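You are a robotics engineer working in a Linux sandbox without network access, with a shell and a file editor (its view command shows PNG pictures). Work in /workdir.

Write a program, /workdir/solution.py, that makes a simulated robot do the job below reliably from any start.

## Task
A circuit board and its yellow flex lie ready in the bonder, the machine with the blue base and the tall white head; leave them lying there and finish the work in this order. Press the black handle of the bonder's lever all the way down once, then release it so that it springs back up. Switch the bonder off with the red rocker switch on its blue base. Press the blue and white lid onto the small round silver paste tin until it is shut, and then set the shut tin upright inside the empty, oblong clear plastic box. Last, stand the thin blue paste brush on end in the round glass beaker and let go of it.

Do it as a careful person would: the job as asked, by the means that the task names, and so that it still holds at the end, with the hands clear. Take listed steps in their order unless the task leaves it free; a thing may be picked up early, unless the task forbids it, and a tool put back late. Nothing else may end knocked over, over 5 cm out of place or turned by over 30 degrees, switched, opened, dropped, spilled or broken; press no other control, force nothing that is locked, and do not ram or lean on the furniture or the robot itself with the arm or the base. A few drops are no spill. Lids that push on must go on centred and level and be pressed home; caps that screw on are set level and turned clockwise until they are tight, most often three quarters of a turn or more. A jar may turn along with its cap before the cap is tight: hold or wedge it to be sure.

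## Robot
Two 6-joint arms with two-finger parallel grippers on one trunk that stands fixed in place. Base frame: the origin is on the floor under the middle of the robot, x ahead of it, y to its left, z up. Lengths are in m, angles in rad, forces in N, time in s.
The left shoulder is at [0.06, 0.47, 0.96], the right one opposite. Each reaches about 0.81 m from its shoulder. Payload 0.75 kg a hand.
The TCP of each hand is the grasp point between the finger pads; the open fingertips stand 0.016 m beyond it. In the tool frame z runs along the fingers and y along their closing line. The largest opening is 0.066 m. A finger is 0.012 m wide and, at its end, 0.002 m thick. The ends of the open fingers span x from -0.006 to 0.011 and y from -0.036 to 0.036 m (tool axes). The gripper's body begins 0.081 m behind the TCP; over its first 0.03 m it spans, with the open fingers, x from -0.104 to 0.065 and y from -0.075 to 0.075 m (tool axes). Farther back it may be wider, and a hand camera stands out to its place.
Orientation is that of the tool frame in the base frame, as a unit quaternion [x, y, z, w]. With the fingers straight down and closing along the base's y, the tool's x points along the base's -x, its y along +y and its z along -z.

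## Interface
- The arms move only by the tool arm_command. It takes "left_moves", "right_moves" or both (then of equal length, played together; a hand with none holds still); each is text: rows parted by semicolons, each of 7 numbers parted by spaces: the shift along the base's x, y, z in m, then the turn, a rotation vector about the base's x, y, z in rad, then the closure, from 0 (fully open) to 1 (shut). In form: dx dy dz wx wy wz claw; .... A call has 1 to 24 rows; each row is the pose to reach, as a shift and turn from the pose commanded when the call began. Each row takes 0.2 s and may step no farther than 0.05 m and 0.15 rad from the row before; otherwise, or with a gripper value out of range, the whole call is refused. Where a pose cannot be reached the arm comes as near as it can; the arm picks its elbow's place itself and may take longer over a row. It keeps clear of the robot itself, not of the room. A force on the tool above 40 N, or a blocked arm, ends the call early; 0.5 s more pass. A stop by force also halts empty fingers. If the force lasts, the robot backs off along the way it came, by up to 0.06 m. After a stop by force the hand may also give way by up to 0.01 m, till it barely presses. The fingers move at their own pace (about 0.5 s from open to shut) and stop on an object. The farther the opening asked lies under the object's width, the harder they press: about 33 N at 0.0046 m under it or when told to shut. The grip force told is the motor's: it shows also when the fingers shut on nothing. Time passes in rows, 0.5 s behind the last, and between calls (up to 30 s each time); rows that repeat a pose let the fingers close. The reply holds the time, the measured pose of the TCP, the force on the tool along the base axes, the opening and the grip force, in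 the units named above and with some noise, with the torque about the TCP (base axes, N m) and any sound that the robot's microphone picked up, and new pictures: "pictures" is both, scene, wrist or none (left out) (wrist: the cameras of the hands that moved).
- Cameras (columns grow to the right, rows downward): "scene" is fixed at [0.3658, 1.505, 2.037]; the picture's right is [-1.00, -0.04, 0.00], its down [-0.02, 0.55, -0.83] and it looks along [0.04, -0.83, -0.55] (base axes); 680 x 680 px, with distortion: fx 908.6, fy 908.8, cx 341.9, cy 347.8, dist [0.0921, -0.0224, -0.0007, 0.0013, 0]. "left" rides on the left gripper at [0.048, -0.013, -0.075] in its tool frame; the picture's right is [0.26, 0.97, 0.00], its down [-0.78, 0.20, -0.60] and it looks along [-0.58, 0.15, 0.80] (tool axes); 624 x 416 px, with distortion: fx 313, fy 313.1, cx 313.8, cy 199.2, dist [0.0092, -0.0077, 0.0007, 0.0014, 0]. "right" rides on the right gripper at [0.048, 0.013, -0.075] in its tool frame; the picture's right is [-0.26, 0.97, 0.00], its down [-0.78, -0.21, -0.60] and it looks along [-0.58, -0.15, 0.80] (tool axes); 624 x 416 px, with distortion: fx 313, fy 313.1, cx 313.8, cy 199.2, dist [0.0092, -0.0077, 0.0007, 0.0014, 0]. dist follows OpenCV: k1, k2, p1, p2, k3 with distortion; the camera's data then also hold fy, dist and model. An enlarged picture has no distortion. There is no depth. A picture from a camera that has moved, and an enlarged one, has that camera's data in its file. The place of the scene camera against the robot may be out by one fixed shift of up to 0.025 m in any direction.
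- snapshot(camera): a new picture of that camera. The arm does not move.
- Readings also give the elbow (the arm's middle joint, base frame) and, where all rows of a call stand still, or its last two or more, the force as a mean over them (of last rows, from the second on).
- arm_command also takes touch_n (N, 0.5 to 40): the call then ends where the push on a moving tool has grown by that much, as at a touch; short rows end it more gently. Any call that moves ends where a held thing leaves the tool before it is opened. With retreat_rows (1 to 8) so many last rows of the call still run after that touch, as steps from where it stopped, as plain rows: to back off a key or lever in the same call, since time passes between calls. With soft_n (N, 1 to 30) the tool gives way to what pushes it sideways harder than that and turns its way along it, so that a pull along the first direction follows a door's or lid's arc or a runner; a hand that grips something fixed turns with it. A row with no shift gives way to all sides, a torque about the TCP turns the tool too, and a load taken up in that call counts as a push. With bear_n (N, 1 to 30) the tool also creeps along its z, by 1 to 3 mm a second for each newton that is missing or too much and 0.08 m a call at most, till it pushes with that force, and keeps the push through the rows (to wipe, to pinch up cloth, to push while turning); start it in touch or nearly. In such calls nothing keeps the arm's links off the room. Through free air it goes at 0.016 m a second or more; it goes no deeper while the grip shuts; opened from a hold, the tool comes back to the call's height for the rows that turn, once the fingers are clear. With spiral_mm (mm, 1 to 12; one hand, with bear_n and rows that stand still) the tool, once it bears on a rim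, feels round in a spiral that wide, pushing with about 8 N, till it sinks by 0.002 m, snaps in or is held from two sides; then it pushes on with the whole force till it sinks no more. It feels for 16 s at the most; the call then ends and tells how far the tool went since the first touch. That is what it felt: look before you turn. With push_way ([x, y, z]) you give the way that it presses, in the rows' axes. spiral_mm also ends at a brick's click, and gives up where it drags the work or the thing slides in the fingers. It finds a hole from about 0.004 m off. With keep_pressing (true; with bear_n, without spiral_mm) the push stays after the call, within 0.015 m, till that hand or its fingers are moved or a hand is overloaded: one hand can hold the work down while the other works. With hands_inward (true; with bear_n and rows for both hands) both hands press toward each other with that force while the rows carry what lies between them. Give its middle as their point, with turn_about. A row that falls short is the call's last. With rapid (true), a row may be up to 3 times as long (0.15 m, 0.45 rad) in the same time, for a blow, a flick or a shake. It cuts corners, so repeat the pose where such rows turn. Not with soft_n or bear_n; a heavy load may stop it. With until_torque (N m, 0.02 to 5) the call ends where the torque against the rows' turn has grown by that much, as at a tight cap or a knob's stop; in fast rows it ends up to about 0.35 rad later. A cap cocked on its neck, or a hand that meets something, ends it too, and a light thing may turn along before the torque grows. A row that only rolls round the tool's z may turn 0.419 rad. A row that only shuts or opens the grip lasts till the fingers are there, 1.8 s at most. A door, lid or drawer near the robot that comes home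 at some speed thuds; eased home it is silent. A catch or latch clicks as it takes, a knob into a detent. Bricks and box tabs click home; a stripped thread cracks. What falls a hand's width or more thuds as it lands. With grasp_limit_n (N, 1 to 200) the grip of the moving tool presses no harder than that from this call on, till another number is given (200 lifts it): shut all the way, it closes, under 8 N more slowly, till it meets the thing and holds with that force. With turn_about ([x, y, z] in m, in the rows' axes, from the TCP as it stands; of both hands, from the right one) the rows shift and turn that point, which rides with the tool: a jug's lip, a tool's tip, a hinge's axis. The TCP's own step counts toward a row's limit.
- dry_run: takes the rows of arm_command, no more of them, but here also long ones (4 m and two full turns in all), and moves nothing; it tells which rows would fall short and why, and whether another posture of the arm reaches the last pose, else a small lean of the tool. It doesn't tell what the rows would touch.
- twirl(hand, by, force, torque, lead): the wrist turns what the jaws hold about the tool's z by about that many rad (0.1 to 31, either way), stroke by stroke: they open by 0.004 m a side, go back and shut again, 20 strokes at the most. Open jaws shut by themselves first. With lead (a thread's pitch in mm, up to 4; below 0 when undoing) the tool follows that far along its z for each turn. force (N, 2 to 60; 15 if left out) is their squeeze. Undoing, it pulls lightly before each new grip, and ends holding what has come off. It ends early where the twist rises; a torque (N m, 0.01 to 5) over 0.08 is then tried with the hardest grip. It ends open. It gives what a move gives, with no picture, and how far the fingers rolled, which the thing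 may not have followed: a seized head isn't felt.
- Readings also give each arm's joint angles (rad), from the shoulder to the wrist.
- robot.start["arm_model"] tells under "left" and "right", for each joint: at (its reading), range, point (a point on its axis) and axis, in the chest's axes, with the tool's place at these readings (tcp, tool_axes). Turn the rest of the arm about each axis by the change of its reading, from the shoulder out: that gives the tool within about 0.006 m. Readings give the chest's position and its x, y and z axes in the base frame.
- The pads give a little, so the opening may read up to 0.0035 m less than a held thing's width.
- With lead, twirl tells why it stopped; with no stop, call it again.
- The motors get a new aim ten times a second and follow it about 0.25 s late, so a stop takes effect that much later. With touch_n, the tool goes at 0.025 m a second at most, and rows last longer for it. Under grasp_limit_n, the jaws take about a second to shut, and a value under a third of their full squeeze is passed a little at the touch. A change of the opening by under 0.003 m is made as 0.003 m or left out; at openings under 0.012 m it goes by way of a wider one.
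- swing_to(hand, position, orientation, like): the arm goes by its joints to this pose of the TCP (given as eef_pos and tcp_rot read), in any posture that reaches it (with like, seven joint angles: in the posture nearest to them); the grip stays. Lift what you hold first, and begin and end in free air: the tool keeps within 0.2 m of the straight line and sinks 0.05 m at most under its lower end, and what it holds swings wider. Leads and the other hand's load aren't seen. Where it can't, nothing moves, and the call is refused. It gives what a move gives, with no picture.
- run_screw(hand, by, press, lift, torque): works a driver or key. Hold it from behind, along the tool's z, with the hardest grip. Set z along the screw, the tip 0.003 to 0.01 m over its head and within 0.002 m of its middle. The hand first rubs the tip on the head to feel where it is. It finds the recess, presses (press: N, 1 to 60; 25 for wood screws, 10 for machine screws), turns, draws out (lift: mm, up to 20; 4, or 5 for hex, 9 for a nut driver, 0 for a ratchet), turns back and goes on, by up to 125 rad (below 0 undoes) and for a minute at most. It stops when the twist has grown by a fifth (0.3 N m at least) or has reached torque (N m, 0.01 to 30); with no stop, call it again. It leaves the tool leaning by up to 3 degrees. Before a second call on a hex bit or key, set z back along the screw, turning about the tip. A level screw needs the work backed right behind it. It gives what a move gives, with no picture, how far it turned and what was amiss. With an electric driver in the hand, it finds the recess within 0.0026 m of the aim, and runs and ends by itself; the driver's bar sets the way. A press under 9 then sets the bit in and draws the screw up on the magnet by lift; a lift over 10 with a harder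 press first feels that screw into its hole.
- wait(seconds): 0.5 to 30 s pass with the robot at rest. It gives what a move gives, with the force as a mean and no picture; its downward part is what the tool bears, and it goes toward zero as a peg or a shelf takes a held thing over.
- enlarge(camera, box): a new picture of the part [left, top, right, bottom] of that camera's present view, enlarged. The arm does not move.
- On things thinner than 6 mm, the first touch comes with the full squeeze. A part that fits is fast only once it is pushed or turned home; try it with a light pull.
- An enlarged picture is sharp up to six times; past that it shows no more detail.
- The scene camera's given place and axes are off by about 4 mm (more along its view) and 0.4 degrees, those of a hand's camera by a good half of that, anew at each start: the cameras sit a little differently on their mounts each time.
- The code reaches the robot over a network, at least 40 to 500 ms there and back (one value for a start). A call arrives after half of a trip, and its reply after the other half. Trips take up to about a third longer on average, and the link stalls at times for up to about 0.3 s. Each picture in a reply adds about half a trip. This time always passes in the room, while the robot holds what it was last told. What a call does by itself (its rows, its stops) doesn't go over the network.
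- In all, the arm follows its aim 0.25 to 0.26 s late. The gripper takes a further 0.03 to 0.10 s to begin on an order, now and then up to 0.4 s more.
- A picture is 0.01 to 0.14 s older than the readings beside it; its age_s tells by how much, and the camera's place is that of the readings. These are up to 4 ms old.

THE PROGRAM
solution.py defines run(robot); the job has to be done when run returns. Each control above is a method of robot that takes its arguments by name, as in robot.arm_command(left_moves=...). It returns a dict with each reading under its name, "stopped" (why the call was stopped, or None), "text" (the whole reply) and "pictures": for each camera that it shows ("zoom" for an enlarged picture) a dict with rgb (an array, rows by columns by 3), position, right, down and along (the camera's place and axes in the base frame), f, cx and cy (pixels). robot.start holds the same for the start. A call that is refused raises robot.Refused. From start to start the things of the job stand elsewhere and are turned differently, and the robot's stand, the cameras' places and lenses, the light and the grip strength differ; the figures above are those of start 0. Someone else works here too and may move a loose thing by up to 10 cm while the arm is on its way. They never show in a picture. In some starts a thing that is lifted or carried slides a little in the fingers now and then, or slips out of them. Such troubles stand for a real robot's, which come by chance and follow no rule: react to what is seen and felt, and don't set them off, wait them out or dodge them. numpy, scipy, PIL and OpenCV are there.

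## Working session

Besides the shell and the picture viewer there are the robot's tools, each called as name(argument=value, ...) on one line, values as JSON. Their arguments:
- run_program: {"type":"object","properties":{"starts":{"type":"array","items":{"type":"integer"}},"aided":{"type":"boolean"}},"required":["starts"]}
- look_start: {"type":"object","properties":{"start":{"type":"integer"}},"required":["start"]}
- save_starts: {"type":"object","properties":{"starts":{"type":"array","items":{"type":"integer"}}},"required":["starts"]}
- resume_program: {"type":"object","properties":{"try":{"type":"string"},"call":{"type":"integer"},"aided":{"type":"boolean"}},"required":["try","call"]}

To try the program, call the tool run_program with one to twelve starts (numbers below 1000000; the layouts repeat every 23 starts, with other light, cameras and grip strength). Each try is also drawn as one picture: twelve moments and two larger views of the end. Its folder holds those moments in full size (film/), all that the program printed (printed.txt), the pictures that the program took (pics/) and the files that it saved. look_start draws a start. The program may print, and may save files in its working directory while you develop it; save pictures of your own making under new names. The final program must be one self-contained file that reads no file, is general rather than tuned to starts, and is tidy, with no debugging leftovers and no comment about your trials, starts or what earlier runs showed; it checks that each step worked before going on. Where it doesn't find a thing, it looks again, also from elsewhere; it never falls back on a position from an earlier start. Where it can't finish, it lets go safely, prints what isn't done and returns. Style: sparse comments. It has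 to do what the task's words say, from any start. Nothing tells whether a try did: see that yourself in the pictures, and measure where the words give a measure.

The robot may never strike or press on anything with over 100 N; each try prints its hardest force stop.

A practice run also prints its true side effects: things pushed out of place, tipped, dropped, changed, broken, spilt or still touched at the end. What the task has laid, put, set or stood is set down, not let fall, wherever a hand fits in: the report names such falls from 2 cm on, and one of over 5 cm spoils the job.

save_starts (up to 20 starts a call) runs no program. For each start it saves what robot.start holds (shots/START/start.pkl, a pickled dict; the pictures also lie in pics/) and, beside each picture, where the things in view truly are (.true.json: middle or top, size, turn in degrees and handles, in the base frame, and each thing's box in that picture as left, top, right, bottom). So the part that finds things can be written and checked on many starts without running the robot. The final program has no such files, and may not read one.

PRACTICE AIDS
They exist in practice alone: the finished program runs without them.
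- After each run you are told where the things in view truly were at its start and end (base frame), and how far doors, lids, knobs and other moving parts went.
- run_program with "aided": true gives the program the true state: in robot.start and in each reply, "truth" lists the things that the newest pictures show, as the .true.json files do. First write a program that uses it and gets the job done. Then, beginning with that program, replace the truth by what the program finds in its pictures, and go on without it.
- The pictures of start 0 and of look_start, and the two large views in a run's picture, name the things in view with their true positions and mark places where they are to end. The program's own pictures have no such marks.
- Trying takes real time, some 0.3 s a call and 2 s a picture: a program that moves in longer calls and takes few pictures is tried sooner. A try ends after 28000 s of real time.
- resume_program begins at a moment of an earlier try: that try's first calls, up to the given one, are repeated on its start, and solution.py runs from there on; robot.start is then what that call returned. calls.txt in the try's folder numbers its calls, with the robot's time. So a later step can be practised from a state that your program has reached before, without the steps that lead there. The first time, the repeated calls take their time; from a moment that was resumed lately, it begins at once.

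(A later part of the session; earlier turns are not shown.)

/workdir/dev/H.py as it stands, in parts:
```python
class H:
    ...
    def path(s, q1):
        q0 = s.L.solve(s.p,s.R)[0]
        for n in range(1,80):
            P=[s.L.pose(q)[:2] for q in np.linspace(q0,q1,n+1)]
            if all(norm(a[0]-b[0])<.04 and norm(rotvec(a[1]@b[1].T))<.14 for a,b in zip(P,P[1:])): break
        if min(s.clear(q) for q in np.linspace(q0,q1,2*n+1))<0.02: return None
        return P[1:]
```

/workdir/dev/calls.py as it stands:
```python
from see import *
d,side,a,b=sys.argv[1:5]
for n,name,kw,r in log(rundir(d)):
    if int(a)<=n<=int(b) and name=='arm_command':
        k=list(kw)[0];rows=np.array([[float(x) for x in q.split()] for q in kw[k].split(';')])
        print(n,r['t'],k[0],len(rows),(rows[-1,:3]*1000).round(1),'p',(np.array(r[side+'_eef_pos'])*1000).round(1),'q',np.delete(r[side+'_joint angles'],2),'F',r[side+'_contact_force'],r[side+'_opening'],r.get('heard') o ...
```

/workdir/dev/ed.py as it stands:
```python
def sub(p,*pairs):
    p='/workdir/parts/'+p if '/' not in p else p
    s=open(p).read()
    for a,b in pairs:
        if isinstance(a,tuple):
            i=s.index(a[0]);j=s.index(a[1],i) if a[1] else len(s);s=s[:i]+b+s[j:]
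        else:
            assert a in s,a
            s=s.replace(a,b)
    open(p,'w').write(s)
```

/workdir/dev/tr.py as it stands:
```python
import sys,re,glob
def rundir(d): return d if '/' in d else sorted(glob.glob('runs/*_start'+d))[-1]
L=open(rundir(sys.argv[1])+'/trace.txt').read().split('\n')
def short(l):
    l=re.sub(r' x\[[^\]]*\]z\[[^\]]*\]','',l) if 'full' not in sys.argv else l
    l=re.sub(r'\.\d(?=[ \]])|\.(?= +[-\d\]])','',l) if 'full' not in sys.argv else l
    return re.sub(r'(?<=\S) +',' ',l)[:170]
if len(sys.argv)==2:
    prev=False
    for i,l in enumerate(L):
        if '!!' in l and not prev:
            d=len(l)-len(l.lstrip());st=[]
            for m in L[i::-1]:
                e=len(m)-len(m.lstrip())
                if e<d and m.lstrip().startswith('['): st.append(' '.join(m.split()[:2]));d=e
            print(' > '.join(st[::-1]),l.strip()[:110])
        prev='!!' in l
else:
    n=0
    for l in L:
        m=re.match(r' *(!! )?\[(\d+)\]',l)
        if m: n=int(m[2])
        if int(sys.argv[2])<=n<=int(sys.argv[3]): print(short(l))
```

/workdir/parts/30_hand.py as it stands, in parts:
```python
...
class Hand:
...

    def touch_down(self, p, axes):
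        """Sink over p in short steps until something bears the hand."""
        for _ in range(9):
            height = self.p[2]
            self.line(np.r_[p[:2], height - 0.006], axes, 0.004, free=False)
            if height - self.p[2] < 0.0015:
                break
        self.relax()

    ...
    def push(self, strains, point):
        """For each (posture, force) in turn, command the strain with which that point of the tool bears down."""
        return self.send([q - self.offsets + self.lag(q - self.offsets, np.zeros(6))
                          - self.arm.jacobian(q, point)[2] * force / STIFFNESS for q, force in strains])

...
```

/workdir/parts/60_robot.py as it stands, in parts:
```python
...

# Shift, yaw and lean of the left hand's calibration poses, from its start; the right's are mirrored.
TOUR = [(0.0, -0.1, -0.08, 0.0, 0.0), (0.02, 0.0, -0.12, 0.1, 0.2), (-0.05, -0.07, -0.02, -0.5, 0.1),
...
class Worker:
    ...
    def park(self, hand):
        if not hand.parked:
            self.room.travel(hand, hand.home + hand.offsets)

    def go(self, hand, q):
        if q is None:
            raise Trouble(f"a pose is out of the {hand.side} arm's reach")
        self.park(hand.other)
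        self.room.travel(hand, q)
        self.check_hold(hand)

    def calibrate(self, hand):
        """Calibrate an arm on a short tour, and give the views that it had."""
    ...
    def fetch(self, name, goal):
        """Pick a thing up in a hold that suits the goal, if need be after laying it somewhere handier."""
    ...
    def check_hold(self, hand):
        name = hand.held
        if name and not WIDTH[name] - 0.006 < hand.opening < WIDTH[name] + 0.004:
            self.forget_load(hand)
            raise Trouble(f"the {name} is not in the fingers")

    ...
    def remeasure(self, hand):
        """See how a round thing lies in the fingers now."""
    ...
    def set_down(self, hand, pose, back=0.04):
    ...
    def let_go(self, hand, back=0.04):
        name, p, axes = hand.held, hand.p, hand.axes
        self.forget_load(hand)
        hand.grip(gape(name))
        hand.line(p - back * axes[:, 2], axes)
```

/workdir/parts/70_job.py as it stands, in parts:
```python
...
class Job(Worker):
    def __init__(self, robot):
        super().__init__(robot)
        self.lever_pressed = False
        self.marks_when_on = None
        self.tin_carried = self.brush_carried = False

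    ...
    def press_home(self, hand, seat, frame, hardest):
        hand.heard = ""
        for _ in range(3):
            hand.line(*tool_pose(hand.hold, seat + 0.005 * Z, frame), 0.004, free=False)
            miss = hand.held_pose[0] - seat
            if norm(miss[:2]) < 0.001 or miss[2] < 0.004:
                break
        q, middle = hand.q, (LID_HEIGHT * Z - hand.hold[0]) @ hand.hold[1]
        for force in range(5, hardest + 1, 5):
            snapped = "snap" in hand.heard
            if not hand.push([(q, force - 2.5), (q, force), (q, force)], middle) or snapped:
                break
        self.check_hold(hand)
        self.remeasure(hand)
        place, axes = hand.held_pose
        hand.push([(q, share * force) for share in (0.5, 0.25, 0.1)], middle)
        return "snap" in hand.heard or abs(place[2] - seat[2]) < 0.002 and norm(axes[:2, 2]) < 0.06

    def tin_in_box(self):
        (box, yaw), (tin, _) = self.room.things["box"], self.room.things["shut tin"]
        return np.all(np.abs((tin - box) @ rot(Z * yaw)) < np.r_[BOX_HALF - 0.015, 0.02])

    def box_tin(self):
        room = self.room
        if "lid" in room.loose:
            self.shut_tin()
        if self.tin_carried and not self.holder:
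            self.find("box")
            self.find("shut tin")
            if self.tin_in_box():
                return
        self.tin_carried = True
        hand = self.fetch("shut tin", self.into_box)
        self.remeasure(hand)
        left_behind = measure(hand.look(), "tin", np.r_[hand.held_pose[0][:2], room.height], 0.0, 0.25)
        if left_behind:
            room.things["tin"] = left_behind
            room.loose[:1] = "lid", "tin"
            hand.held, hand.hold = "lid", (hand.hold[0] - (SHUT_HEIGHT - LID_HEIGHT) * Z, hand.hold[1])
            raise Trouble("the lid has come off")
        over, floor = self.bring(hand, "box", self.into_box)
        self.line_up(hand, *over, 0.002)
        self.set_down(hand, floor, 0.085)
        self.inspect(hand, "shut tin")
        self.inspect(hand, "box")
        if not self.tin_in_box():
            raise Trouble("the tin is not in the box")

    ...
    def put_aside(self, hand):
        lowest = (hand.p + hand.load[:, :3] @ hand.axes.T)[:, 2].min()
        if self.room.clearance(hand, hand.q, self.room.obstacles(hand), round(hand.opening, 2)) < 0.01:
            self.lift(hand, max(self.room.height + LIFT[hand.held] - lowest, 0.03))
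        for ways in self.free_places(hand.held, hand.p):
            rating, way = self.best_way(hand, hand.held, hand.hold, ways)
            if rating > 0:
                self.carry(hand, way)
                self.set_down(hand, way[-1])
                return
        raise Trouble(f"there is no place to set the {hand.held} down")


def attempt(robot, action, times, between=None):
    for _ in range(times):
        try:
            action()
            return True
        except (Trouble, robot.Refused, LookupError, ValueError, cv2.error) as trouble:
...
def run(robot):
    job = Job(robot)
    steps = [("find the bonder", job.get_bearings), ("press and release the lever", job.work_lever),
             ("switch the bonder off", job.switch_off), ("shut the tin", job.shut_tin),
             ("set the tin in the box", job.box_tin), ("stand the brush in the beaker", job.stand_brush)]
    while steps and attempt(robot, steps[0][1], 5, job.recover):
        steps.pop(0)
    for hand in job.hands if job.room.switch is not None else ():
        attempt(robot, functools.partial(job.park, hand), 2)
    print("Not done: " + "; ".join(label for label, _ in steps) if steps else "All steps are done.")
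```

```bash
cd /workdir; python3 dev/tr.py 257 120 142 | cut -c1-130 | grep -v "examine\|inspect\|^     *->"; python3 dev/calls.py 257 left 126 140 | cut -c1-150; python3 dev/tr.py 257 82 86 | cut -c1-130 | grep -v "inspect"; python3 dev/see.py 239:161,164,165 241:145,148,149 257:131,140
```

```text
  [127] remeasure left
   -> None held ([463 139 872]) hold [ 2 -0 17] 0.0545 click
  [130] remeasure left
   -> None held ([462 140 871]) hold [ 2 -0 17] 0.0545 click
  -> None held ([462 140 871]) hold [ 2 -0 17] 0.0545 click
 [131] press_home left [462 140 859] 20
  [136] remeasure left
   -> None held ([460 141 860]) hold [ 2 -0 11 ] 0.0545 snap
  -> True held ([459 142 861]) hold [ 2 -0 11 ] 0.0545 snap
 [139] let_go left
  [139] forget_load left
[141] box_tin
 [141] fetch shut tin .
  [141] find_missing
  [141] find shut tin
   [141] travel left q-0.85,0.70,0.64,0.25,1.84,-1.70
126 228.2 l 4 [-0.4  0.1 -0.8] p [463.2 145.8 884.6] q [ 0.79  0.72  1.09 -0.29  1.44  1.82] F [-2.3, 2.5, -2.5] 0.0545  
127 229.6 l 4 [ 0.8 -0.9  1.1] p [465.9 141.7 889. ] q [ 0.79  0.72  1.07 -0.29  1.44  1.82] F [7.7, -7.4, 1.5] 0.0545  
129 231.2 l 4 [-0.3  0.5 -0.7] p [465.2 142.6 888.6] q [ 0.79  0.72  1.07 -0.29  1.44  1.82] F [0.4, 0.3, -1.3] 0.0545  
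130 232.6 l 4 [-0.1  0.2 -0.4] p [465.1 142.9 888.3] q [ 0.79  0.72  1.07 -0.29  1.44  1.82] F [-4.3, 4.4, -2.7] 0.0545  
132 234.3 l 5 [ 0.1 -0.  -6.3] p [465.2 143.9 882.7] q [ 0.79  0.72  1.09 -0.29  1.43  1.83] F [-11.2, 10.8, -3.3] 0.0545  
133 235.4 l 3 [-2.   2.  -9.6] p [465.5 143.  882.8] q [ 0.79  0.72  1.09 -0.29  1.42  1.83] F [-1.7, 1.9, 4.9] 0.0545  
134 236.6 l 3 [ -2.3   1.4 -10.9] p [465.5 143.1 882.5] q [ 0.79  0.72  1.1  -0.3   1.42  1.83] F [13.6, -15.5, 17.0] 0.0545  
135 237.8 l 3 [ -2.5   1.6 -10.9] p [465.2 143.4 881.7] q [ 0.79  0.72  1.1  -0.3   1.42  1.83] F [7.0, -7.3, 19.8] 0.0547  
136 238.9 l 3 [ -2.6   1.7 -10.8] p [463.6 144.2 870.6] q [ 0.79  0.74  1.1  -0.3   1.41  1.83] F [-1.0, 1.9, 16.5] 0.0545 snap 
138 240.2 l 3 [ 8.7 -5.5 39.2] p [462.8 144.7 872.3] q [ 0.79  0.74  1.09 -0.29  1.42  1.83] F [-0.3, 0.2, -3.2] 0.0545  
139 241.6 l 4 [-1.4  0.1 -6.1] p [463.5 144.2 872.2] q [ 0.79  0.74  1.09 -0.29  1.42  1.83] F [9.0, -9.3, 1.4] 0.0545  
140 243.3 l 3 [0. 0. 0.] p [463.4 144.3 872. ] q [ 0.79  0.74  1.1  -0.29  1.42  1.83] F [5.3, -4.9, 0.6] 0.0655  
 [82] remeasure right
  -> None held ([525 -36 885]) hold [-6 0 17] 0.0541 
 [83] bring right tin .
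  [83] beside_tin right (([457 142 896]) ([457 142 861]))
   -> q1.12,0.88,0.76,-0.11,0.77,0.17 held ([525 -36 885]) hold [-6 0 17] 0.0541 
  [83] travel right q1.12,0.88,0.76,-0.11,0.77,0.17
   -> None held ([387 169 913]) hold [-6 0 17] 0.0541 
  [84] still_there right tin 0.600 0.025
    [84] examine right tin 0.600
     -> ([476 142 859] 0.004) held ([387 169 913]) hold [-6 0 17] 0.0541 
    -> ([476 142 859] 0.004) held ([387 169 913]) hold [-6 0 17] 0.0541 
   -> True held ([387 169 913]) hold [-6 0 17] 0.0541 
  !! [85] Trouble('the lid cannot be brought to its place in this hold')
 !! [85] Trouble('the lid cannot be brought to its place in this hold')
[85] recover
 [85] put_aside right
  [85] carry right (([397 147 885]) ([397 147 850]))
   [85] travel right q1.09,0.82,0.96,-0.10,0.63,0.14
    -> None held ([397 146 879]) hold [-6 0 17] 0.0541 
   -> None held ([397 146 879]) hold [-6 0 17] 0.0541 
  [86] set_down right ([397 147 850])
```

View /workdir/view/a.png

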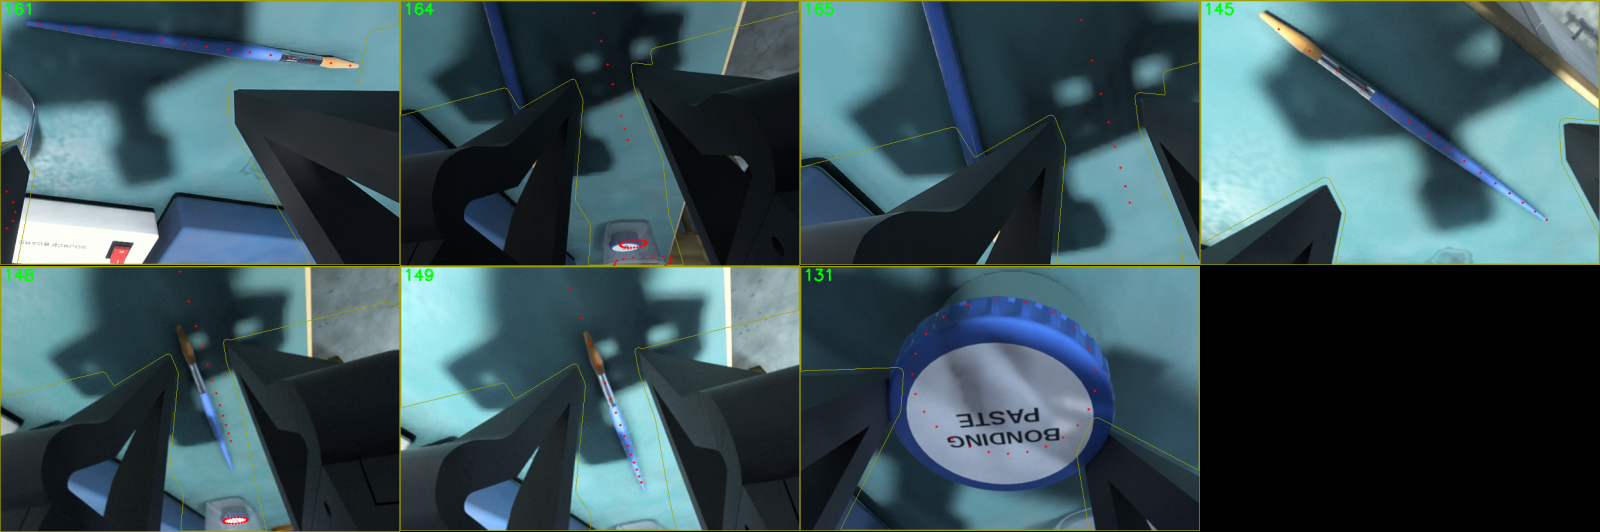

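```bash
cd /workdir; python3 dev/tr.py 241 172 194 | cut -c1-150 | grep -v "^     *->"; python3 dev/calls.py 241 right 180 192 | cut -c1-150;  python3 dev/tr.py 236 116 134 | cut -c1-130 | grep -v "examine\|^      *->"; python3 dev/calls.py 236 left 120 132 | cut -c1-150; python3 dev/see.py 241:178-192 236:119-123
```

```text
   [172] lift right 0.129
   -> None held ([412 78 922]) hold [20 -0 18] 0.0078 
  -> right
 [173] carry right (([ 471 -217 1070]) ([ 469 -230 957]))
  [173] travel right q0.29,0.18,1.37,0.65,1.30,1.95
   -> None held ([ 474 -216 1072]) hold [20 -0 18] 0.0078 
  -> None held ([ 474 -216 1072]) hold [20 -0 18] 0.0078 
 [175] watch_brush right
  [175] side_views left
   -> .
  [176] travel left q-1.10,0.38,1.11,0.03,0.95,-0.05
  [178] examine left beaker 0.500
   -> ([ 464 -261 850] 0.000)
  -> None held ([ 474 -211 1081]) hold [11 -0 19] 0.0078 
 [183] watch_brush right
  [183] side_views left
   -> .
  [183] examine left beaker 0.500
   -> ([ 462 -260 849] 0.000)
  -> None held ([ 468 -234 954]) hold [20 -0 20] 0.0078 
 [186] let_go right 0.060
  [186] forget_load right
 [188] side_views left
  -> .
 [188] examine left beaker 0.500
  -> ([ 466 -266 844] 0.000)
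 [190] brush_stands .
  -> True
[190] travel left q-0.00,-0.34,1.59,-0.01,1.91,0.03
[192] travel right q-0.00,-0.34,1.59,0.02,1.87,0.05

181 335.2 r 4 [-0.6 -4.2 -7. ] p [ 473.9 -229.9 1085.9] q [0.3  0.2  1.35 0.59 1.34 1.91] F [-0.4, 0.7, -5.5] 0.0078  
182 336.7 r 4 [-1.  -0.   0.4] p [ 471.6 -230.7 1090.8] q [0.3  0.19 1.36 0.59 1.34 1.91] F [-6.8, -1.6, -8.2] 0.0078  
183 340.9 r 18 [   0.4  -11.2 -114.5] p [ 466.8 -241.8  980.2] q [0.27 0.22 1.7  0.7  1.06 1.63] F [-12.3, -2.8, -4.6] 0.0078  
186 343.6 r 4 [-0.9  0.4  5.8] p [ 466.3 -240.9  980.1] q [0.27 0.22 1.7  0.69 1.06 1.63] F [-5.3, 0.3, -6.3] 0.0078  
187 345.1 r 3 [0. 0. 0.] p [ 466.6 -241.6  980.6] q [0.27 0.22 1.69 0.69 1.06 1.64] F [-3.7, -0.3, -5.6] 0.0297  
188 347.3 r 8 [ -8.5 -36.2  47.1] p [ 460.5 -277.5 1034.5] q [0.19 0.12 1.64 0.65 1.22 1.66] F [8.7, -0.1, 3.8] 0.0297  
191 354.1 l 24 [-37.1 527.4  63.5] p [ 459.9 -277.5 1033.5] q [0.19 0.12 1.64 0.65 1.22 1.66] F [5.1, -0.3, 2.1] 0.0297  
192 355.9 l 6 [ 3. -0. -2.] p [ 459.8 -277.5 1033.4] q [0.19 0.12 1.64 0.65 1.22 1.66] F [4.4, -0.1, 1.4] 0.0297  
  [116] still_there left box 0.150 0.025
   [116] inspect left box 0.150
    -> ([353 271 850] 0.913) held ([356 270 961]) hold [ 4 -0 18] 0.0532 snap
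   -> True held ([356 270 961]) hold [ 4 -0 18] 0.0532 snap
  -> (([353 271 929]) ([353 271 854])) held ([356 270 961]) hold [ 4 -0 18] 0.0532 snap
 [117] line_up left [353 271 929] 0.002
  [117] remeasure left
   -> None held ([356 270 961]) hold [ 4 -0 18] 0.0532 snap
  [119] remeasure left
   -> None held ([355 271 929]) hold [ 4 -0 18] 0.0532 snap
  -> None held ([355 271 929]) hold [ 4 -0 18] 0.0532 snap
 [120] set_down left ([353 271 854]) 0.085
  [128] let_go left 0.085
   [128] forget_load left
 [130] inspect left shut tin
   -> ([358 269 855] -0.857)
  -> ([358 269 855] -0.857)
 [131] inspect left box
   -> ([355 272 849] 0.887)
  -> ([355 272 849] 0.887)
 [132] tin_in_box
  -> True
[132] stand_brush
 [132] find beaker
  [132] travel left q-0.00,-0.34,1.59,0.03,1.84,-0.04
  [133] travel right q0.65,-0.21,1.76,0.13,1.37,-0.54
121 208.4 l 9 [  0.3  -0.  -61.7] p [352.6 276.4 887.2] q [ 0.56  0.17  1.96  0.04  1.09 -0.33] F [-2.7, 1.4, -4.4] 0.0532  
122 209.8 l 4 [ 0.6 -0.6 -0. ] p [352.4 275.6 885.4] q [ 0.57  0.18  1.95  0.04  1.08 -0.33] F [0.7, 0.7, -3.3] 0.0532  
123 211.2 l 4 [ 0.7 -0.3  0.7] p [353.6 275.8 888. ] q [ 0.57  0.17  1.95  0.04  1.08 -0.33] F [0.7, -2.0, -1.8] 0.0532  
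124 212.8 l 5 [ 0.4 -0.3 -5.5] p [354.  275.4 882.4] q [ 0.57  0.19  1.96  0.04  1.07 -0.33] F [-1.5, 0.2, -2.1] 0.0532  
125 214.4 l 5 [ 0.1  0.  -5.7] p [355.2 274.5 876.9] q [ 0.57  0.2   1.96  0.04  1.05 -0.33] F [5.2, -2.9, -0.2] 0.0532  
126 215.9 l 5 [ 0.1  0.  -5.5] p [355.3 274.6 874.1] q [ 0.57  0.2   1.97  0.04  1.03 -0.33] F [8.2, -5.1, 6.0] 0.0532  
127 217.5 l 5 [ 0.   0.  -2.8] p [356.5 273.8 874.2] q [ 0.57  0.2   1.97  0.04  1.03 -0.33] F [-10.6, 7.3, 2.6] 0.0532  
128 218.9 l 4 [ 2.2 -1.2  6.2] p [358.1 272.8 875.7] q [ 0.57  0.2   1.96  0.04  1.03 -0.33] F [-4.9, 3.4, -2.6] 0.0532  
129 220.1 l 3 [0. 0. 0.] p [358.2 272.8 875.8] q [ 0.57  0.2   1.96  0.04  1.03 -0.33] F [-2.9, 2.0, -1.2] 0.066  
130 222.9 l 11 [-0.3 -0.2 87.4] p [359.1 270.8 961.7] q [ 0.57  0.08  1.81  0.03  1.3  -0.33] F [6.0, -3.5, -0.7] 0.066  
```

View /workdir/view/a.png

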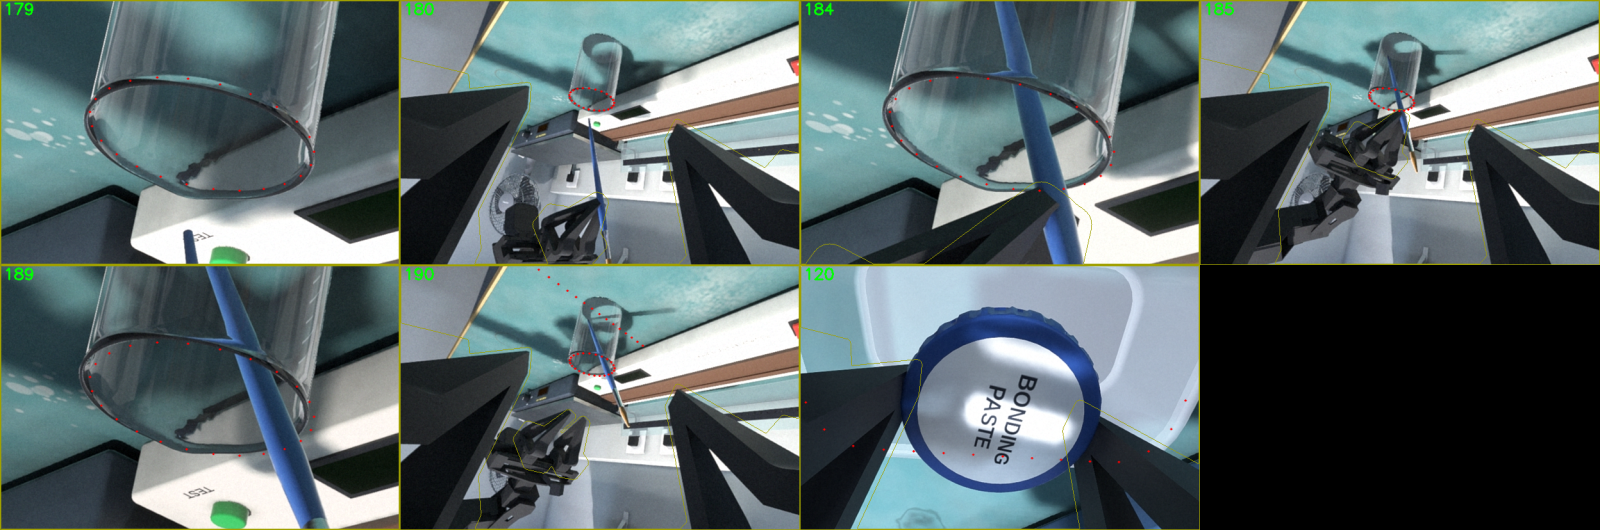

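```bash
cd /workdir; python3 - <<'E'
import sys; sys.path.insert(0,'/workdir/dev')
from ed import sub
sub('70_job.py',
(("        for force in range(5, hardest + 1, 5):","        self.check_hold(hand)\n        self.remeasure(hand)\n        place, axes"),
'''        for force in range(5, hardest + 1, 5):
            if not hand.push([(q, force - 2.5), (q, force), (q, force)], middle):
                break
            if "snap" in hand.heard:
                force = 16
                hand.push([(q, force)] * 3, middle)
                break
'''),
('''            if self.tin_in_box():
                return
        self.tin_carried = True
        hand = self.fetch("shut tin", self.into_box)
''','''            if self.tin_in_box() and not self.tin_under_way:
                return
        self.tin_carried, self.tin_under_way = True, False
        hand = self.fetch("shut tin", self.into_box)
        self.tin_under_way = True
'''),
('''        self.set_down(hand, floor, 0.085)
''','''        self.set_down(hand, floor, 0.085)
        self.tin_under_way = False
'''),
("self.tin_carried = self.brush_carried = False","self.tin_carried = self.tin_under_way = self.brush_carried = False"),
('''set the {hand.held} down")
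''','''set the {hand.held} down")

    def withdraw(self, hand):
        if hand.held:
            hand.touch_down(hand.p, hand.axes, 50)
            self.let_go(hand)
        self.park(hand)
'''),
("functools.partial(job.park, hand), 2)","functools.partial(job.withdraw, hand), 3)"))
sub('30_hand.py',("def touch_down(self, p, axes):","def touch_down(self, p, axes, steps=9):"),("        for _ in range(9):","        for _ in range(steps):"))
sub('60_robot.py',("calibration poses, from its start;","calibration poses, from its home;"))
E
python3 dev/tr.py 248 120 135 | cut -c1-100 | grep -v "\->"; python3 dev/tr.py 248 155 175 | cut -c1-100 | grep -v "\->"
```

```text
   [121] survey .
   [121] inspect left shut tin 0.200
    [121] examine left shut tin 0.200
   [123] inspect left shut tin 0.200
    [123] examine left shut tin 0.200
   [126] inspect left shut tin 0.200
    [126] examine left shut tin 0.200
   [128] inspect left shut tin 0.200
    [128] examine left shut tin 0.200
   [130] lift left 0.070
 [131] remeasure left
 [133] bring left box .
  [133] carry left (([390 332 911]) ([390 332 836]))
   [133] travel left q-0.41,0.09,1.89,-0.00,1.16,0.51
  [134] still_there left box 0.150 0.025
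   [134] inspect left box 0.150
    [134] examine left box 0.150
 [135] line_up left [394 313 925] 0.002
  [135] remeasure left
  [155] pick right brush ([17 0 16 ]) (([431 -55 884 ]) ([431 -55 849 ]))
   [156] travel right q0.87,0.77,0.90,0.00,1.47,0.79
   [158] survey .
   [158] inspect right brush 0.200
    [158] examine right brush 0.200
   [160] inspect right brush 0.200
    [160] examine right brush 0.200
   [167] inspect right brush 0.200
    [167] examine right brush 0.200
   [169] lift right 0.129
 [170] carry right (([ 391 -160 1069]) ([ 389 -174 956]))
  [170] travel right q0.41,-0.06,1.95,1.28,0.92,1.48
 [172] watch_brush right
  [172] side_views left
  [173] travel left q-1.21,0.39,0.92,0.03,1.53,-0.09
  [175] examine left beaker 0.500
```

```bash
cd /workdir; ls; ls parts dev; wc -l parts/*.py; cat dev/build.sh; cat dev/resume.py
```

```text
dev
parts
parts_bak1
parts_bak2
parts_bak3
parts_bak4
pics
runs
shots
solution.py
start0
view
dev:
H.py
a1.py
a10.py
a2.py
a3.py
a4.py
a5.py
a6.py
a7.py
a8.py
a9.py
b1.py
b2.py
b3.py
b4.py
b5.py
b6.py
b7.py
b8.py
build.sh
c1.py
c2.py
c3.py
c4.py
c5.py
calls.py
creep.py
creep2.py
creep3.py
ds.py
ds2.py
ed.py
errs.py
exp1.py
exp2.py
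exp3.py
exp4.py
exp5.py
fr.py
fr2.py
layout.py
lids.py
mont.py
moves.py
ov0.py
pnp0.py
press.py
rec.py
rep.py
resume.py
see.py
solution_014.py
solution_019.py
t_beaker.py
t_bk2.py
t_box.py
t_brush.py
t_cal.py
t_chart.py
t_plan.py
t_reach.py
t_rim.py
t_scene.py
t_tin.py
tour.py
tr.py
trace.py
util.py

parts:
00_head.py
05_sizes.py
10_view.py
20_kin.py
30_hand.py
40_find.py
50_room.py
60_robot.py
70_job.py
   53 parts/00_head.py
   49 parts/05_sizes.py
  114 parts/10_view.py
   97 parts/20_kin.py
  279 parts/30_hand.py
  276 parts/40_find.py
  189 parts/50_room.py
  333 parts/60_robot.py
  329 parts/70_job.py
 1719 total
cd /workdir; cat parts/[0-9]*.py dev/rec.py "$@" > solution.py; python3 -c "import solution"
"""python3 dev/resume.py RUNDIR CALL 'setup code' step1 step2 ... : builds a solution.py that goes on from a look of that try."""
from see import *
import base64,zlib
d=rundir(sys.argv[1]);n=int(sys.argv[2]);kw=dict(views(d)[n][1]);kw.pop('free')
st=Replay(d).start
for p in st['pictures'].values(): p['rgb']=np.zeros_like(p['rgb'])
blob=base64.b64encode(zlib.compress(pickle.dumps((st,kw)))).decode()
open('/tmp/res.py','w').write(f'''

def run(robot):
    import base64, zlib, pickle
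    st, kw = pickle.loads(zlib.decompress(base64.b64decode("{blob}")))
    robot = Recorder(robot); _rec.append(robot); _trace(); robot.start = st
    job = Job(robot); room = job.room
    room.switch, room.yaw, room.things = kw['switch'], kw['yaw'], dict(kw['things'])
    for h, s in zip(job.hands, kw['hands']): vars(h).update(s); h.arm.shoulder = s['shoulder']
    if 'shut tin' in (*room.things, job.left.held, job.right.held): room.loose = ["shut tin", "box", "brush", "beaker"]
    {sys.argv[3]}
    for step in {sys.argv[4:]}: print(step, attempt(robot, getattr(job, step), 5, job.recover))
    for hand in job.hands: job.park(hand)
''')
os.system('sh dev/build.sh dev/trace.py /tmp/res.py')
```

```bash
cd /workdir; cat parts/60_robot.py
```

```text
# ---------------------------------------------------------------- looking about, picking up, setting down

# Shift, yaw and lean of the left hand's calibration poses, from its home; the right's are mirrored.
TOUR = [(0.0, -0.1, -0.08, 0.0, 0.0), (0.02, 0.0, -0.12, 0.1, 0.2), (-0.05, -0.07, -0.02, -0.5, 0.1),
        (0.02, 0.06, -0.05, 0.0, -0.1), (0.02, -0.12, -0.1, 0.5, 0.0), (0.01, -0.2, -0.11, -0.2, 0.1),
        (0.02, -0.3, -0.12, -0.1, 0.0), (0.03, -0.38, -0.12, -0.4, 0.25)]
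LEANS, YAWS = np.arange(6) * 0.15, np.arange(-15, 16) * 0.2
PINCH_AT = {"lid": [0.0005 * Z], "tin": [0.004 * Z], "shut tin": [0.005 * Z],
            "brush": np.outer([0.022, 0.045, 0.068, -0.015, -0.055], X)}
WIDTH = {"lid": 2 * LID_RADIUS, "tin": 0.05, "shut tin": 2 * LID_RADIUS, "brush": 2 * BRUSH_RADIUS}
HOVER, OVER_ALL, DRIFT = 0.035, BEAKER_HEIGHT + 0.035, 0.025
LIFT = {"lid": 0.03, "tin": 0.03, "shut tin": 0.07, "brush": OVER_ALL}
Plan = collections.namedtuple("Plan", "rating merit hand hold way")


def pinches(name):
    """Tool poses in a thing's frame that pinch it with the ends of the fingers, each with its merit."""
    for lean in LEANS:
        tip = PAD * (1 + min(lean / 0.45, 1)) + FINGERTIP * Z
        for point, yaw in itertools.product(PINCH_AT[name], (0.0, np.pi) if name == "brush" else (0.0,)):
            merit = 1.5 * np.cos(lean) - 12 * norm(point - PINCH_AT[name][0])
            yield merit, (point - attitude(yaw, lean) @ tip, attitude(yaw, lean))


def gape(name):
    return min(round(WIDTH[name] + 0.025, 2), OPEN)


def tool_pose(hold, place, frame):
    return place + frame @ hold[0], frame @ hold[1]


def descents(place, yaws=YAWS, height=HOVER):
    """Ways, as poses of a thing from first to last, on which it comes straight down to a place."""
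    return [[(place + height * Z, rot(Z * yaw)), (place, rot(Z * yaw))] for yaw in yaws]


def lying(name, place, yaw):
    return descents(place, [yaw] if name == "brush" else YAWS)


class Worker:
    """The robot's skills at this bench."""

    def __init__(self, robot):
        self.robot = robot
        self.left, self.right = self.hands = Hand(robot, "left"), Hand(robot, "right")
        self.left.other, self.right.other = self.right, self.left
        self.room = Room(self.hands)
        self.scene_shift = np.zeros(3)

    @property
    def holder(self):
        return next((hand for hand in self.hands if hand.held), None)

    def scene(self):
        picture = self.robot.snapshot(camera="scene")["pictures"]["scene"]
        return View(picture, picture["position"] + self.scene_shift, camera_axes(picture))

    def park(self, hand):
        if not hand.parked:
            self.room.travel(hand, hand.home + hand.offsets)

    def go(self, hand, q):
        if q is None:
            raise Trouble(f"a pose is out of the {hand.side} arm's reach")
        self.park(hand.other)
        self.room.travel(hand, q)
        self.check_hold(hand)

    def calibrate(self, hand):
        """Calibrate an arm on a short tour, and give the views that it had."""
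        pictures, angles = [self.robot.start["pictures"][hand.side]], [hand.home]
        home, mirror = hand.told.pose(hand.home)[0], 1 if hand is self.left else -1
        for x, y, z, yaw, lean in TOUR:
            hand.line(home + [x, y * mirror, z], attitude(yaw * mirror, lean), 0.03)
            pictures.append(hand.snapshot())
            angles.append(hand.angles)
        hand.calibrate_lens(pictures)
        hand.calibrate_joints(pictures, np.array(angles))
        return list(map(hand.view, pictures, angles))

    def get_bearings(self):
        room, scene = self.room, self.scene()
        views = self.calibrate(self.right)
        self.right.line(*self.right.arm.pose(self.right.home + self.right.offsets)[:2], 0.03)
        views += self.calibrate(self.left)
        room.switch = locate_switch(views, 0.006)
        if room.switch is None:
            raise Trouble("the bonder's switch is not to be seen")
        room.yaw = bonder_yaw(views[len(TOUR) + 1:], room.switch)
        for spot in switch_spots(scene)[:1]:
            self.scene_shift = np.clip(room.switch - scene.on_plane(spot, room.switch), -0.05, 0.05)
        room.chart(views)

    def find_missing(self):
        for name in self.room.loose:
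            if name not in (*self.room.things, self.left.held, self.right.held):
                self.find(name)

    def guesses(self, name):
        room = self.room
        if name in room.things:
            yield room.things[name]
            room.things.pop(name, None)
        yield from candidates(self.scene(), name, room)
        for y in np.arange(0, FIELD[0, 1], -0.15):
            yield room.on_bonder([-0.14, y, -SWITCH_HEIGHT]), room.yaw

    def find(self, name):
        """Go and see where a loose thing is now; a new place has to be seen twice."""
        room = self.room
        for place, yaw in self.guesses(name):
            for distance in (0.24, 0.2):
                hand = min(self.hands, key=lambda h: norm(place - h.arm.shoulder) + 0.3 * norm(place - h.p))
                try:
                    self.go(hand, room.viewpoint(hand, outline_of(name, place, yaw), distance, above=OVER_ALL))
                    if name in room.survey(hand.look(), name):
                        guess, (place, yaw) = place, self.inspect(hand, name)
                        if norm(place - guess) < 0.02:
                            return place, yaw
                except Trouble:
                    continue
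            room.things.pop(name, None)
        raise Trouble(f"the {name} is not to be found")

    def examine(self, hand, name, in_view):
        """Measure a thing closely where it is believed to be. Gives None if it is not there."""
        place, yaw = self.room.things[name]
        return measure(hand.look(outline_of(name, place, yaw)), name, place, yaw, in_view, NUDGES)

    def inspect(self, hand, name, in_view=0.3):
        found = self.examine(hand, name, in_view)
        if not found:
            raise Trouble(f"the {name} is not where it was")
        self.room.things[name] = found
        return found

    def best_way(self, hand, name, hold, ways):
        """The rating of the best of the ways for a thing in that hold, and that way."""
        tin = self.room.things.get("tin")
        on_tin = tin is not None and norm((tin[0] - ways[0][-1][0])[:2]) < LID_RADIUS
        shapes = self.room.obstacles(hand, [name, "other arm"] + ["tin"] * int(on_tin))
        present = hand.axes

        def rating(way):
            poses = [tool_pose(hold, *pose) for pose in way]
            p, axes = poses[-1]
            value = self.room.rate(hand, poses[::-1] + [(p - 0.04 * axes[:, 2], axes)], shapes, gape(name))
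            return value + 0.3 * (value > 0 and bool(hand.held) and norm(rotvec(axes @ present.T)) < 0.09)

        return max(((rating(way), way) for way in ways), key=lambda rated: rated[0])

    def workable(self, name, ways, among=None):
        """The plans with which a hand can go one of the ways, the best first."""
        if among is None:
            among = [Plan(np.inf, merit, hand, hold, None) for hand in self.hands for merit, hold in pinches(name)]
        rated = [(plan, *self.best_way(plan.hand, name, plan.hold, ways)) for plan in among]
        return sorted((plan._replace(rating=min(plan.rating, rating), way=way) for plan, rating, way in rated if rating > 0),
                      key=lambda plan: -plan.rating - plan.merit)

    def fetch(self, name, goal):
        """Pick a thing up in a hold that suits the goal, if need be after laying it somewhere handier."""
        self.find_missing()
        if self.holder:
            return self.holder
        for _ in range(3):
            start = lying(name, *self.find(name))
            finishers = self.workable(name, goal())
            for plan in self.workable(name, start, finishers)[:1]:
                self.pick(plan.hand, name, plan.hold, plan.way)
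                return plan.hand
            self.shift(name, lambda ways: self.workable(name, ways, finishers))
        raise Trouble(f"the {name} cannot be held as its goal needs")

    def free_places(self, name, near):
        """Ways down to free places on the bench, the nearest first."""
        room, body = self.room, body_of(name)
        shapes = room.obstacles(self.left, (name, "other arm", "stand"))
        places = room.on_bonder(list(itertools.product((-0.18, -0.14, -0.1), np.arange(-0.85, 0, 0.04), [-SWITCH_HEIGHT])))
        for place in sorted(places, key=lambda spot: norm(spot - near)):
            for yaw in room.yaw + np.array([-2.1, -1.6, -1.1, 1.1, 1.6, 2.1] if name == "brush" else [0]):
                points = place + body[:, :3] @ rot(Z * yaw).T
                if min((shape(points) - body[:, 3]).min() for shape in shapes) > 0.02:
                    yield lying(name, place, yaw)

    def shift(self, name, suits):
        place, yaw = self.room.things[name]
        takers = self.workable(name, lying(name, place, yaw))
        for ways in self.free_places(name, place) if takers else ():
            for _, _, hand, hold, way in self.workable(name, ways, takers)[:1] if len(suits(ways)) > 1 else ():
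                self.pick(hand, name, hold, self.best_way(hand, name, hold, lying(name, place, yaw))[1])
                self.carry(hand, way)
                self.set_down(hand, way[-1])
                return
        raise Trouble(f"the {name} is out of reach")

    def pick(self, hand, name, hold, way):
        room, (planned, frame) = self.room, way[-1]

        def look_again():
            found = self.inspect(hand, name, 0.2)
            if norm(found[0] - planned) > DRIFT:
                raise Trouble(f"the {name} has moved")
            return found

        p, axes = tool_pose(hold, planned, frame)
        hand.grip(gape(name))
        self.go(hand, room.posture(hand, p - 0.04 * axes[:, 2], axes))
        room.survey(hand.look())
        if room.clearance(hand, hand.solve(p, axes), room.obstacles(hand, (name, "tin")), gape(name), True) < -0.003:
            raise Trouble(f"something is too close to the {name}")
        for height, within in ((0.025, 0.003), (0.016, 0.002) if name == "brush" else (0.004, 0.0015)):
            place, yaw = look_again()
            frame = rot(Z * yaw) if name == "brush" else frame
            p, axes = tool_pose(hold, place, frame)
            hand.settle(p + height * Z, axes, within)
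        if name == "brush":
            hand.touch_down(p, axes)
            room.things[name] = place + Z * (hand.p - p), yaw
        else:
            hand.line(tool_pose(hold, look_again()[0], frame)[0] - 0.001 * Z, axes, free=False)
        place = look_again()[0]
        hand.grip(0.0)
        place = place + hand.axes[:, 1] * ((hand.p - place) @ hand.axes[:, 1])
        hand.held, hand.hold = name, ((hand.p - place) @ frame, frame.T @ hand.axes)
        del room.things[name]
        self.lift(hand, LIFT[name])

    def lift(self, hand, height):
        """Raise the load straight up by that much, or as far as there is room."""
        self.check_hold(hand)
        p, axes, shapes = hand.p, hand.axes, self.room.obstacles(hand)
        for rise in np.linspace(height, 0.03, 5):
            q = self.room.posture(hand, p + rise * Z, axes)
            if q is not None and self.room.clearance(hand, q, shapes, round(hand.opening, 2)) > 0.015:
                break
        hand.line(p + rise * Z, axes)
        self.check_hold(hand)

    def check_hold(self, hand):
        name = hand.held
        if name and not WIDTH[name] - 0.006 < hand.opening < WIDTH[name] + 0.004:
            self.forget_load(hand)
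            raise Trouble(f"the {name} is not in the fingers")

    def forget_load(self, hand):
        place, frame = hand.held_pose
        self.room.things[hand.held] = np.r_[place[:2], self.room.height], bearing(frame[:, 0])
        hand.held = None

    def remeasure(self, hand):
        """See how a round thing lies in the fingers now."""
        place, frame = hand.held_pose
        view = hand.look(place + (1.4 * OUTLINE[hand.held] + HEIGHT[hand.held] * Z) @ frame.T, at_load=True)
        fit = best_fit((fit_rim(view, hand.held, place + 0.007 * hand.axes @ shift, rot(tilt * hand.axes[:, 1]) @ frame, 0.15)
                        for tilt in (0, 0.25, -0.25, 0.5, -0.5) for shift in (0 * Z, Z, -Z, X, -X)), 0.5)
        if not fit:
            raise Trouble(f"the {hand.held} has shifted in the fingers")
        hand.hold = (hand.p - fit.place) @ fit.axes, fit.axes.T @ hand.axes

    def way_to(self, hand, goal):
        rating, way = self.best_way(hand, hand.held, hand.hold, goal())
        if rating < 0:
            raise Trouble(f"the {hand.held} cannot be brought to its place in this hold")
        return way

    def look_past_load(self, hand, name, goal):
        """Look for a thing about its last place without setting the load down."""
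        room, place = self.room, self.room.things[name][0]
        over = hand.solve(*tool_pose(hand.hold, *self.way_to(hand, goal)[0]), False)
        for side in (0, 0.08, -0.08):
            self.go(hand, room.viewpoint(hand, place + side * Y + circle(0.1), 0.22, toward=over))
            if name in room.survey(hand.look()):
                return
        del room.things[name]
        raise Trouble(f"the {name} is not where it was")

    def beside_tin(self, hand, way):
        """A posture that shows the whole tin past the load, if possible turned as it will be over the tin."""
        over = hand.solve(*tool_pose(hand.hold, *way[0]), False)
        rim = self.room.things["tin"][0] + TIN_HEIGHT * Z + circle(1.25 * TIN_RADIUS)
        viewpoint = functools.partial(self.room.viewpoint, hand, rim, 0.125, toward=over, facing=(0.5 * Z,))
        try:
            return viewpoint(leans=())
        except Trouble:
            return viewpoint(leans=(norm(rotvec(turn_onto(-Z, hand.hold[1][:, 2]))),))

    def bring(self, hand, name, goal):
        """Carry the load to just over its place on or in the named thing, and see that that is there."""
        room, gets_hidden = self.room, name == "tin"
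        for slack in (0.005, 0.01, DRIFT, DRIFT) if gets_hidden else (DRIFT,) * 4:
            if gets_hidden:
                self.go(hand, self.beside_tin(hand, self.way_to(hand, goal)))
            if not gets_hidden or self.still_there(hand, name, 0.6, DRIFT):
                self.carry(hand, self.way_to(hand, goal))
                measured = room.things[name]
                if hand.sight().shows((outline_of(name, *measured) - hand.p) @ hand.axes).mean() < 0.22:
                    self.lift(hand, 0.03)
                if self.still_there(hand, name, 0.15, slack):
                    if gets_hidden:
                        room.things[name] = measured
                    return self.way_to(hand, goal)
            if name not in room.survey(hand.look()):
                self.look_past_load(hand, name, goal)
        raise Trouble(f"the {name} does not keep its place")

    def still_there(self, hand, name, in_view, slack):
        place = self.room.things[name][0]
        try:
            return norm(self.inspect(hand, name, in_view)[0] - place) < slack
        except Trouble:
            return False

    def carry(self, hand, way):
        self.go(hand, hand.solve(*tool_pose(hand.hold, *way[0]), False))

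    def set_down(self, hand, pose, back=0.04):
        p, axes = tool_pose(hand.hold, *pose)
        hand.settle(p + 0.014 * Z, axes, 0.002)
        self.check_hold(hand)
        hand.touch_down(p, axes)
        if hand.p[2] > p[2] + 0.025:
            raise Trouble(f"something is in the way of the {hand.held}")
        self.let_go(hand, back)

    def let_go(self, hand, back=0.04):
        name, p, axes = hand.held, hand.p, hand.axes
        self.forget_load(hand)
        hand.grip(gape(name))
        hand.line(p - back * axes[:, 2], axes)
```

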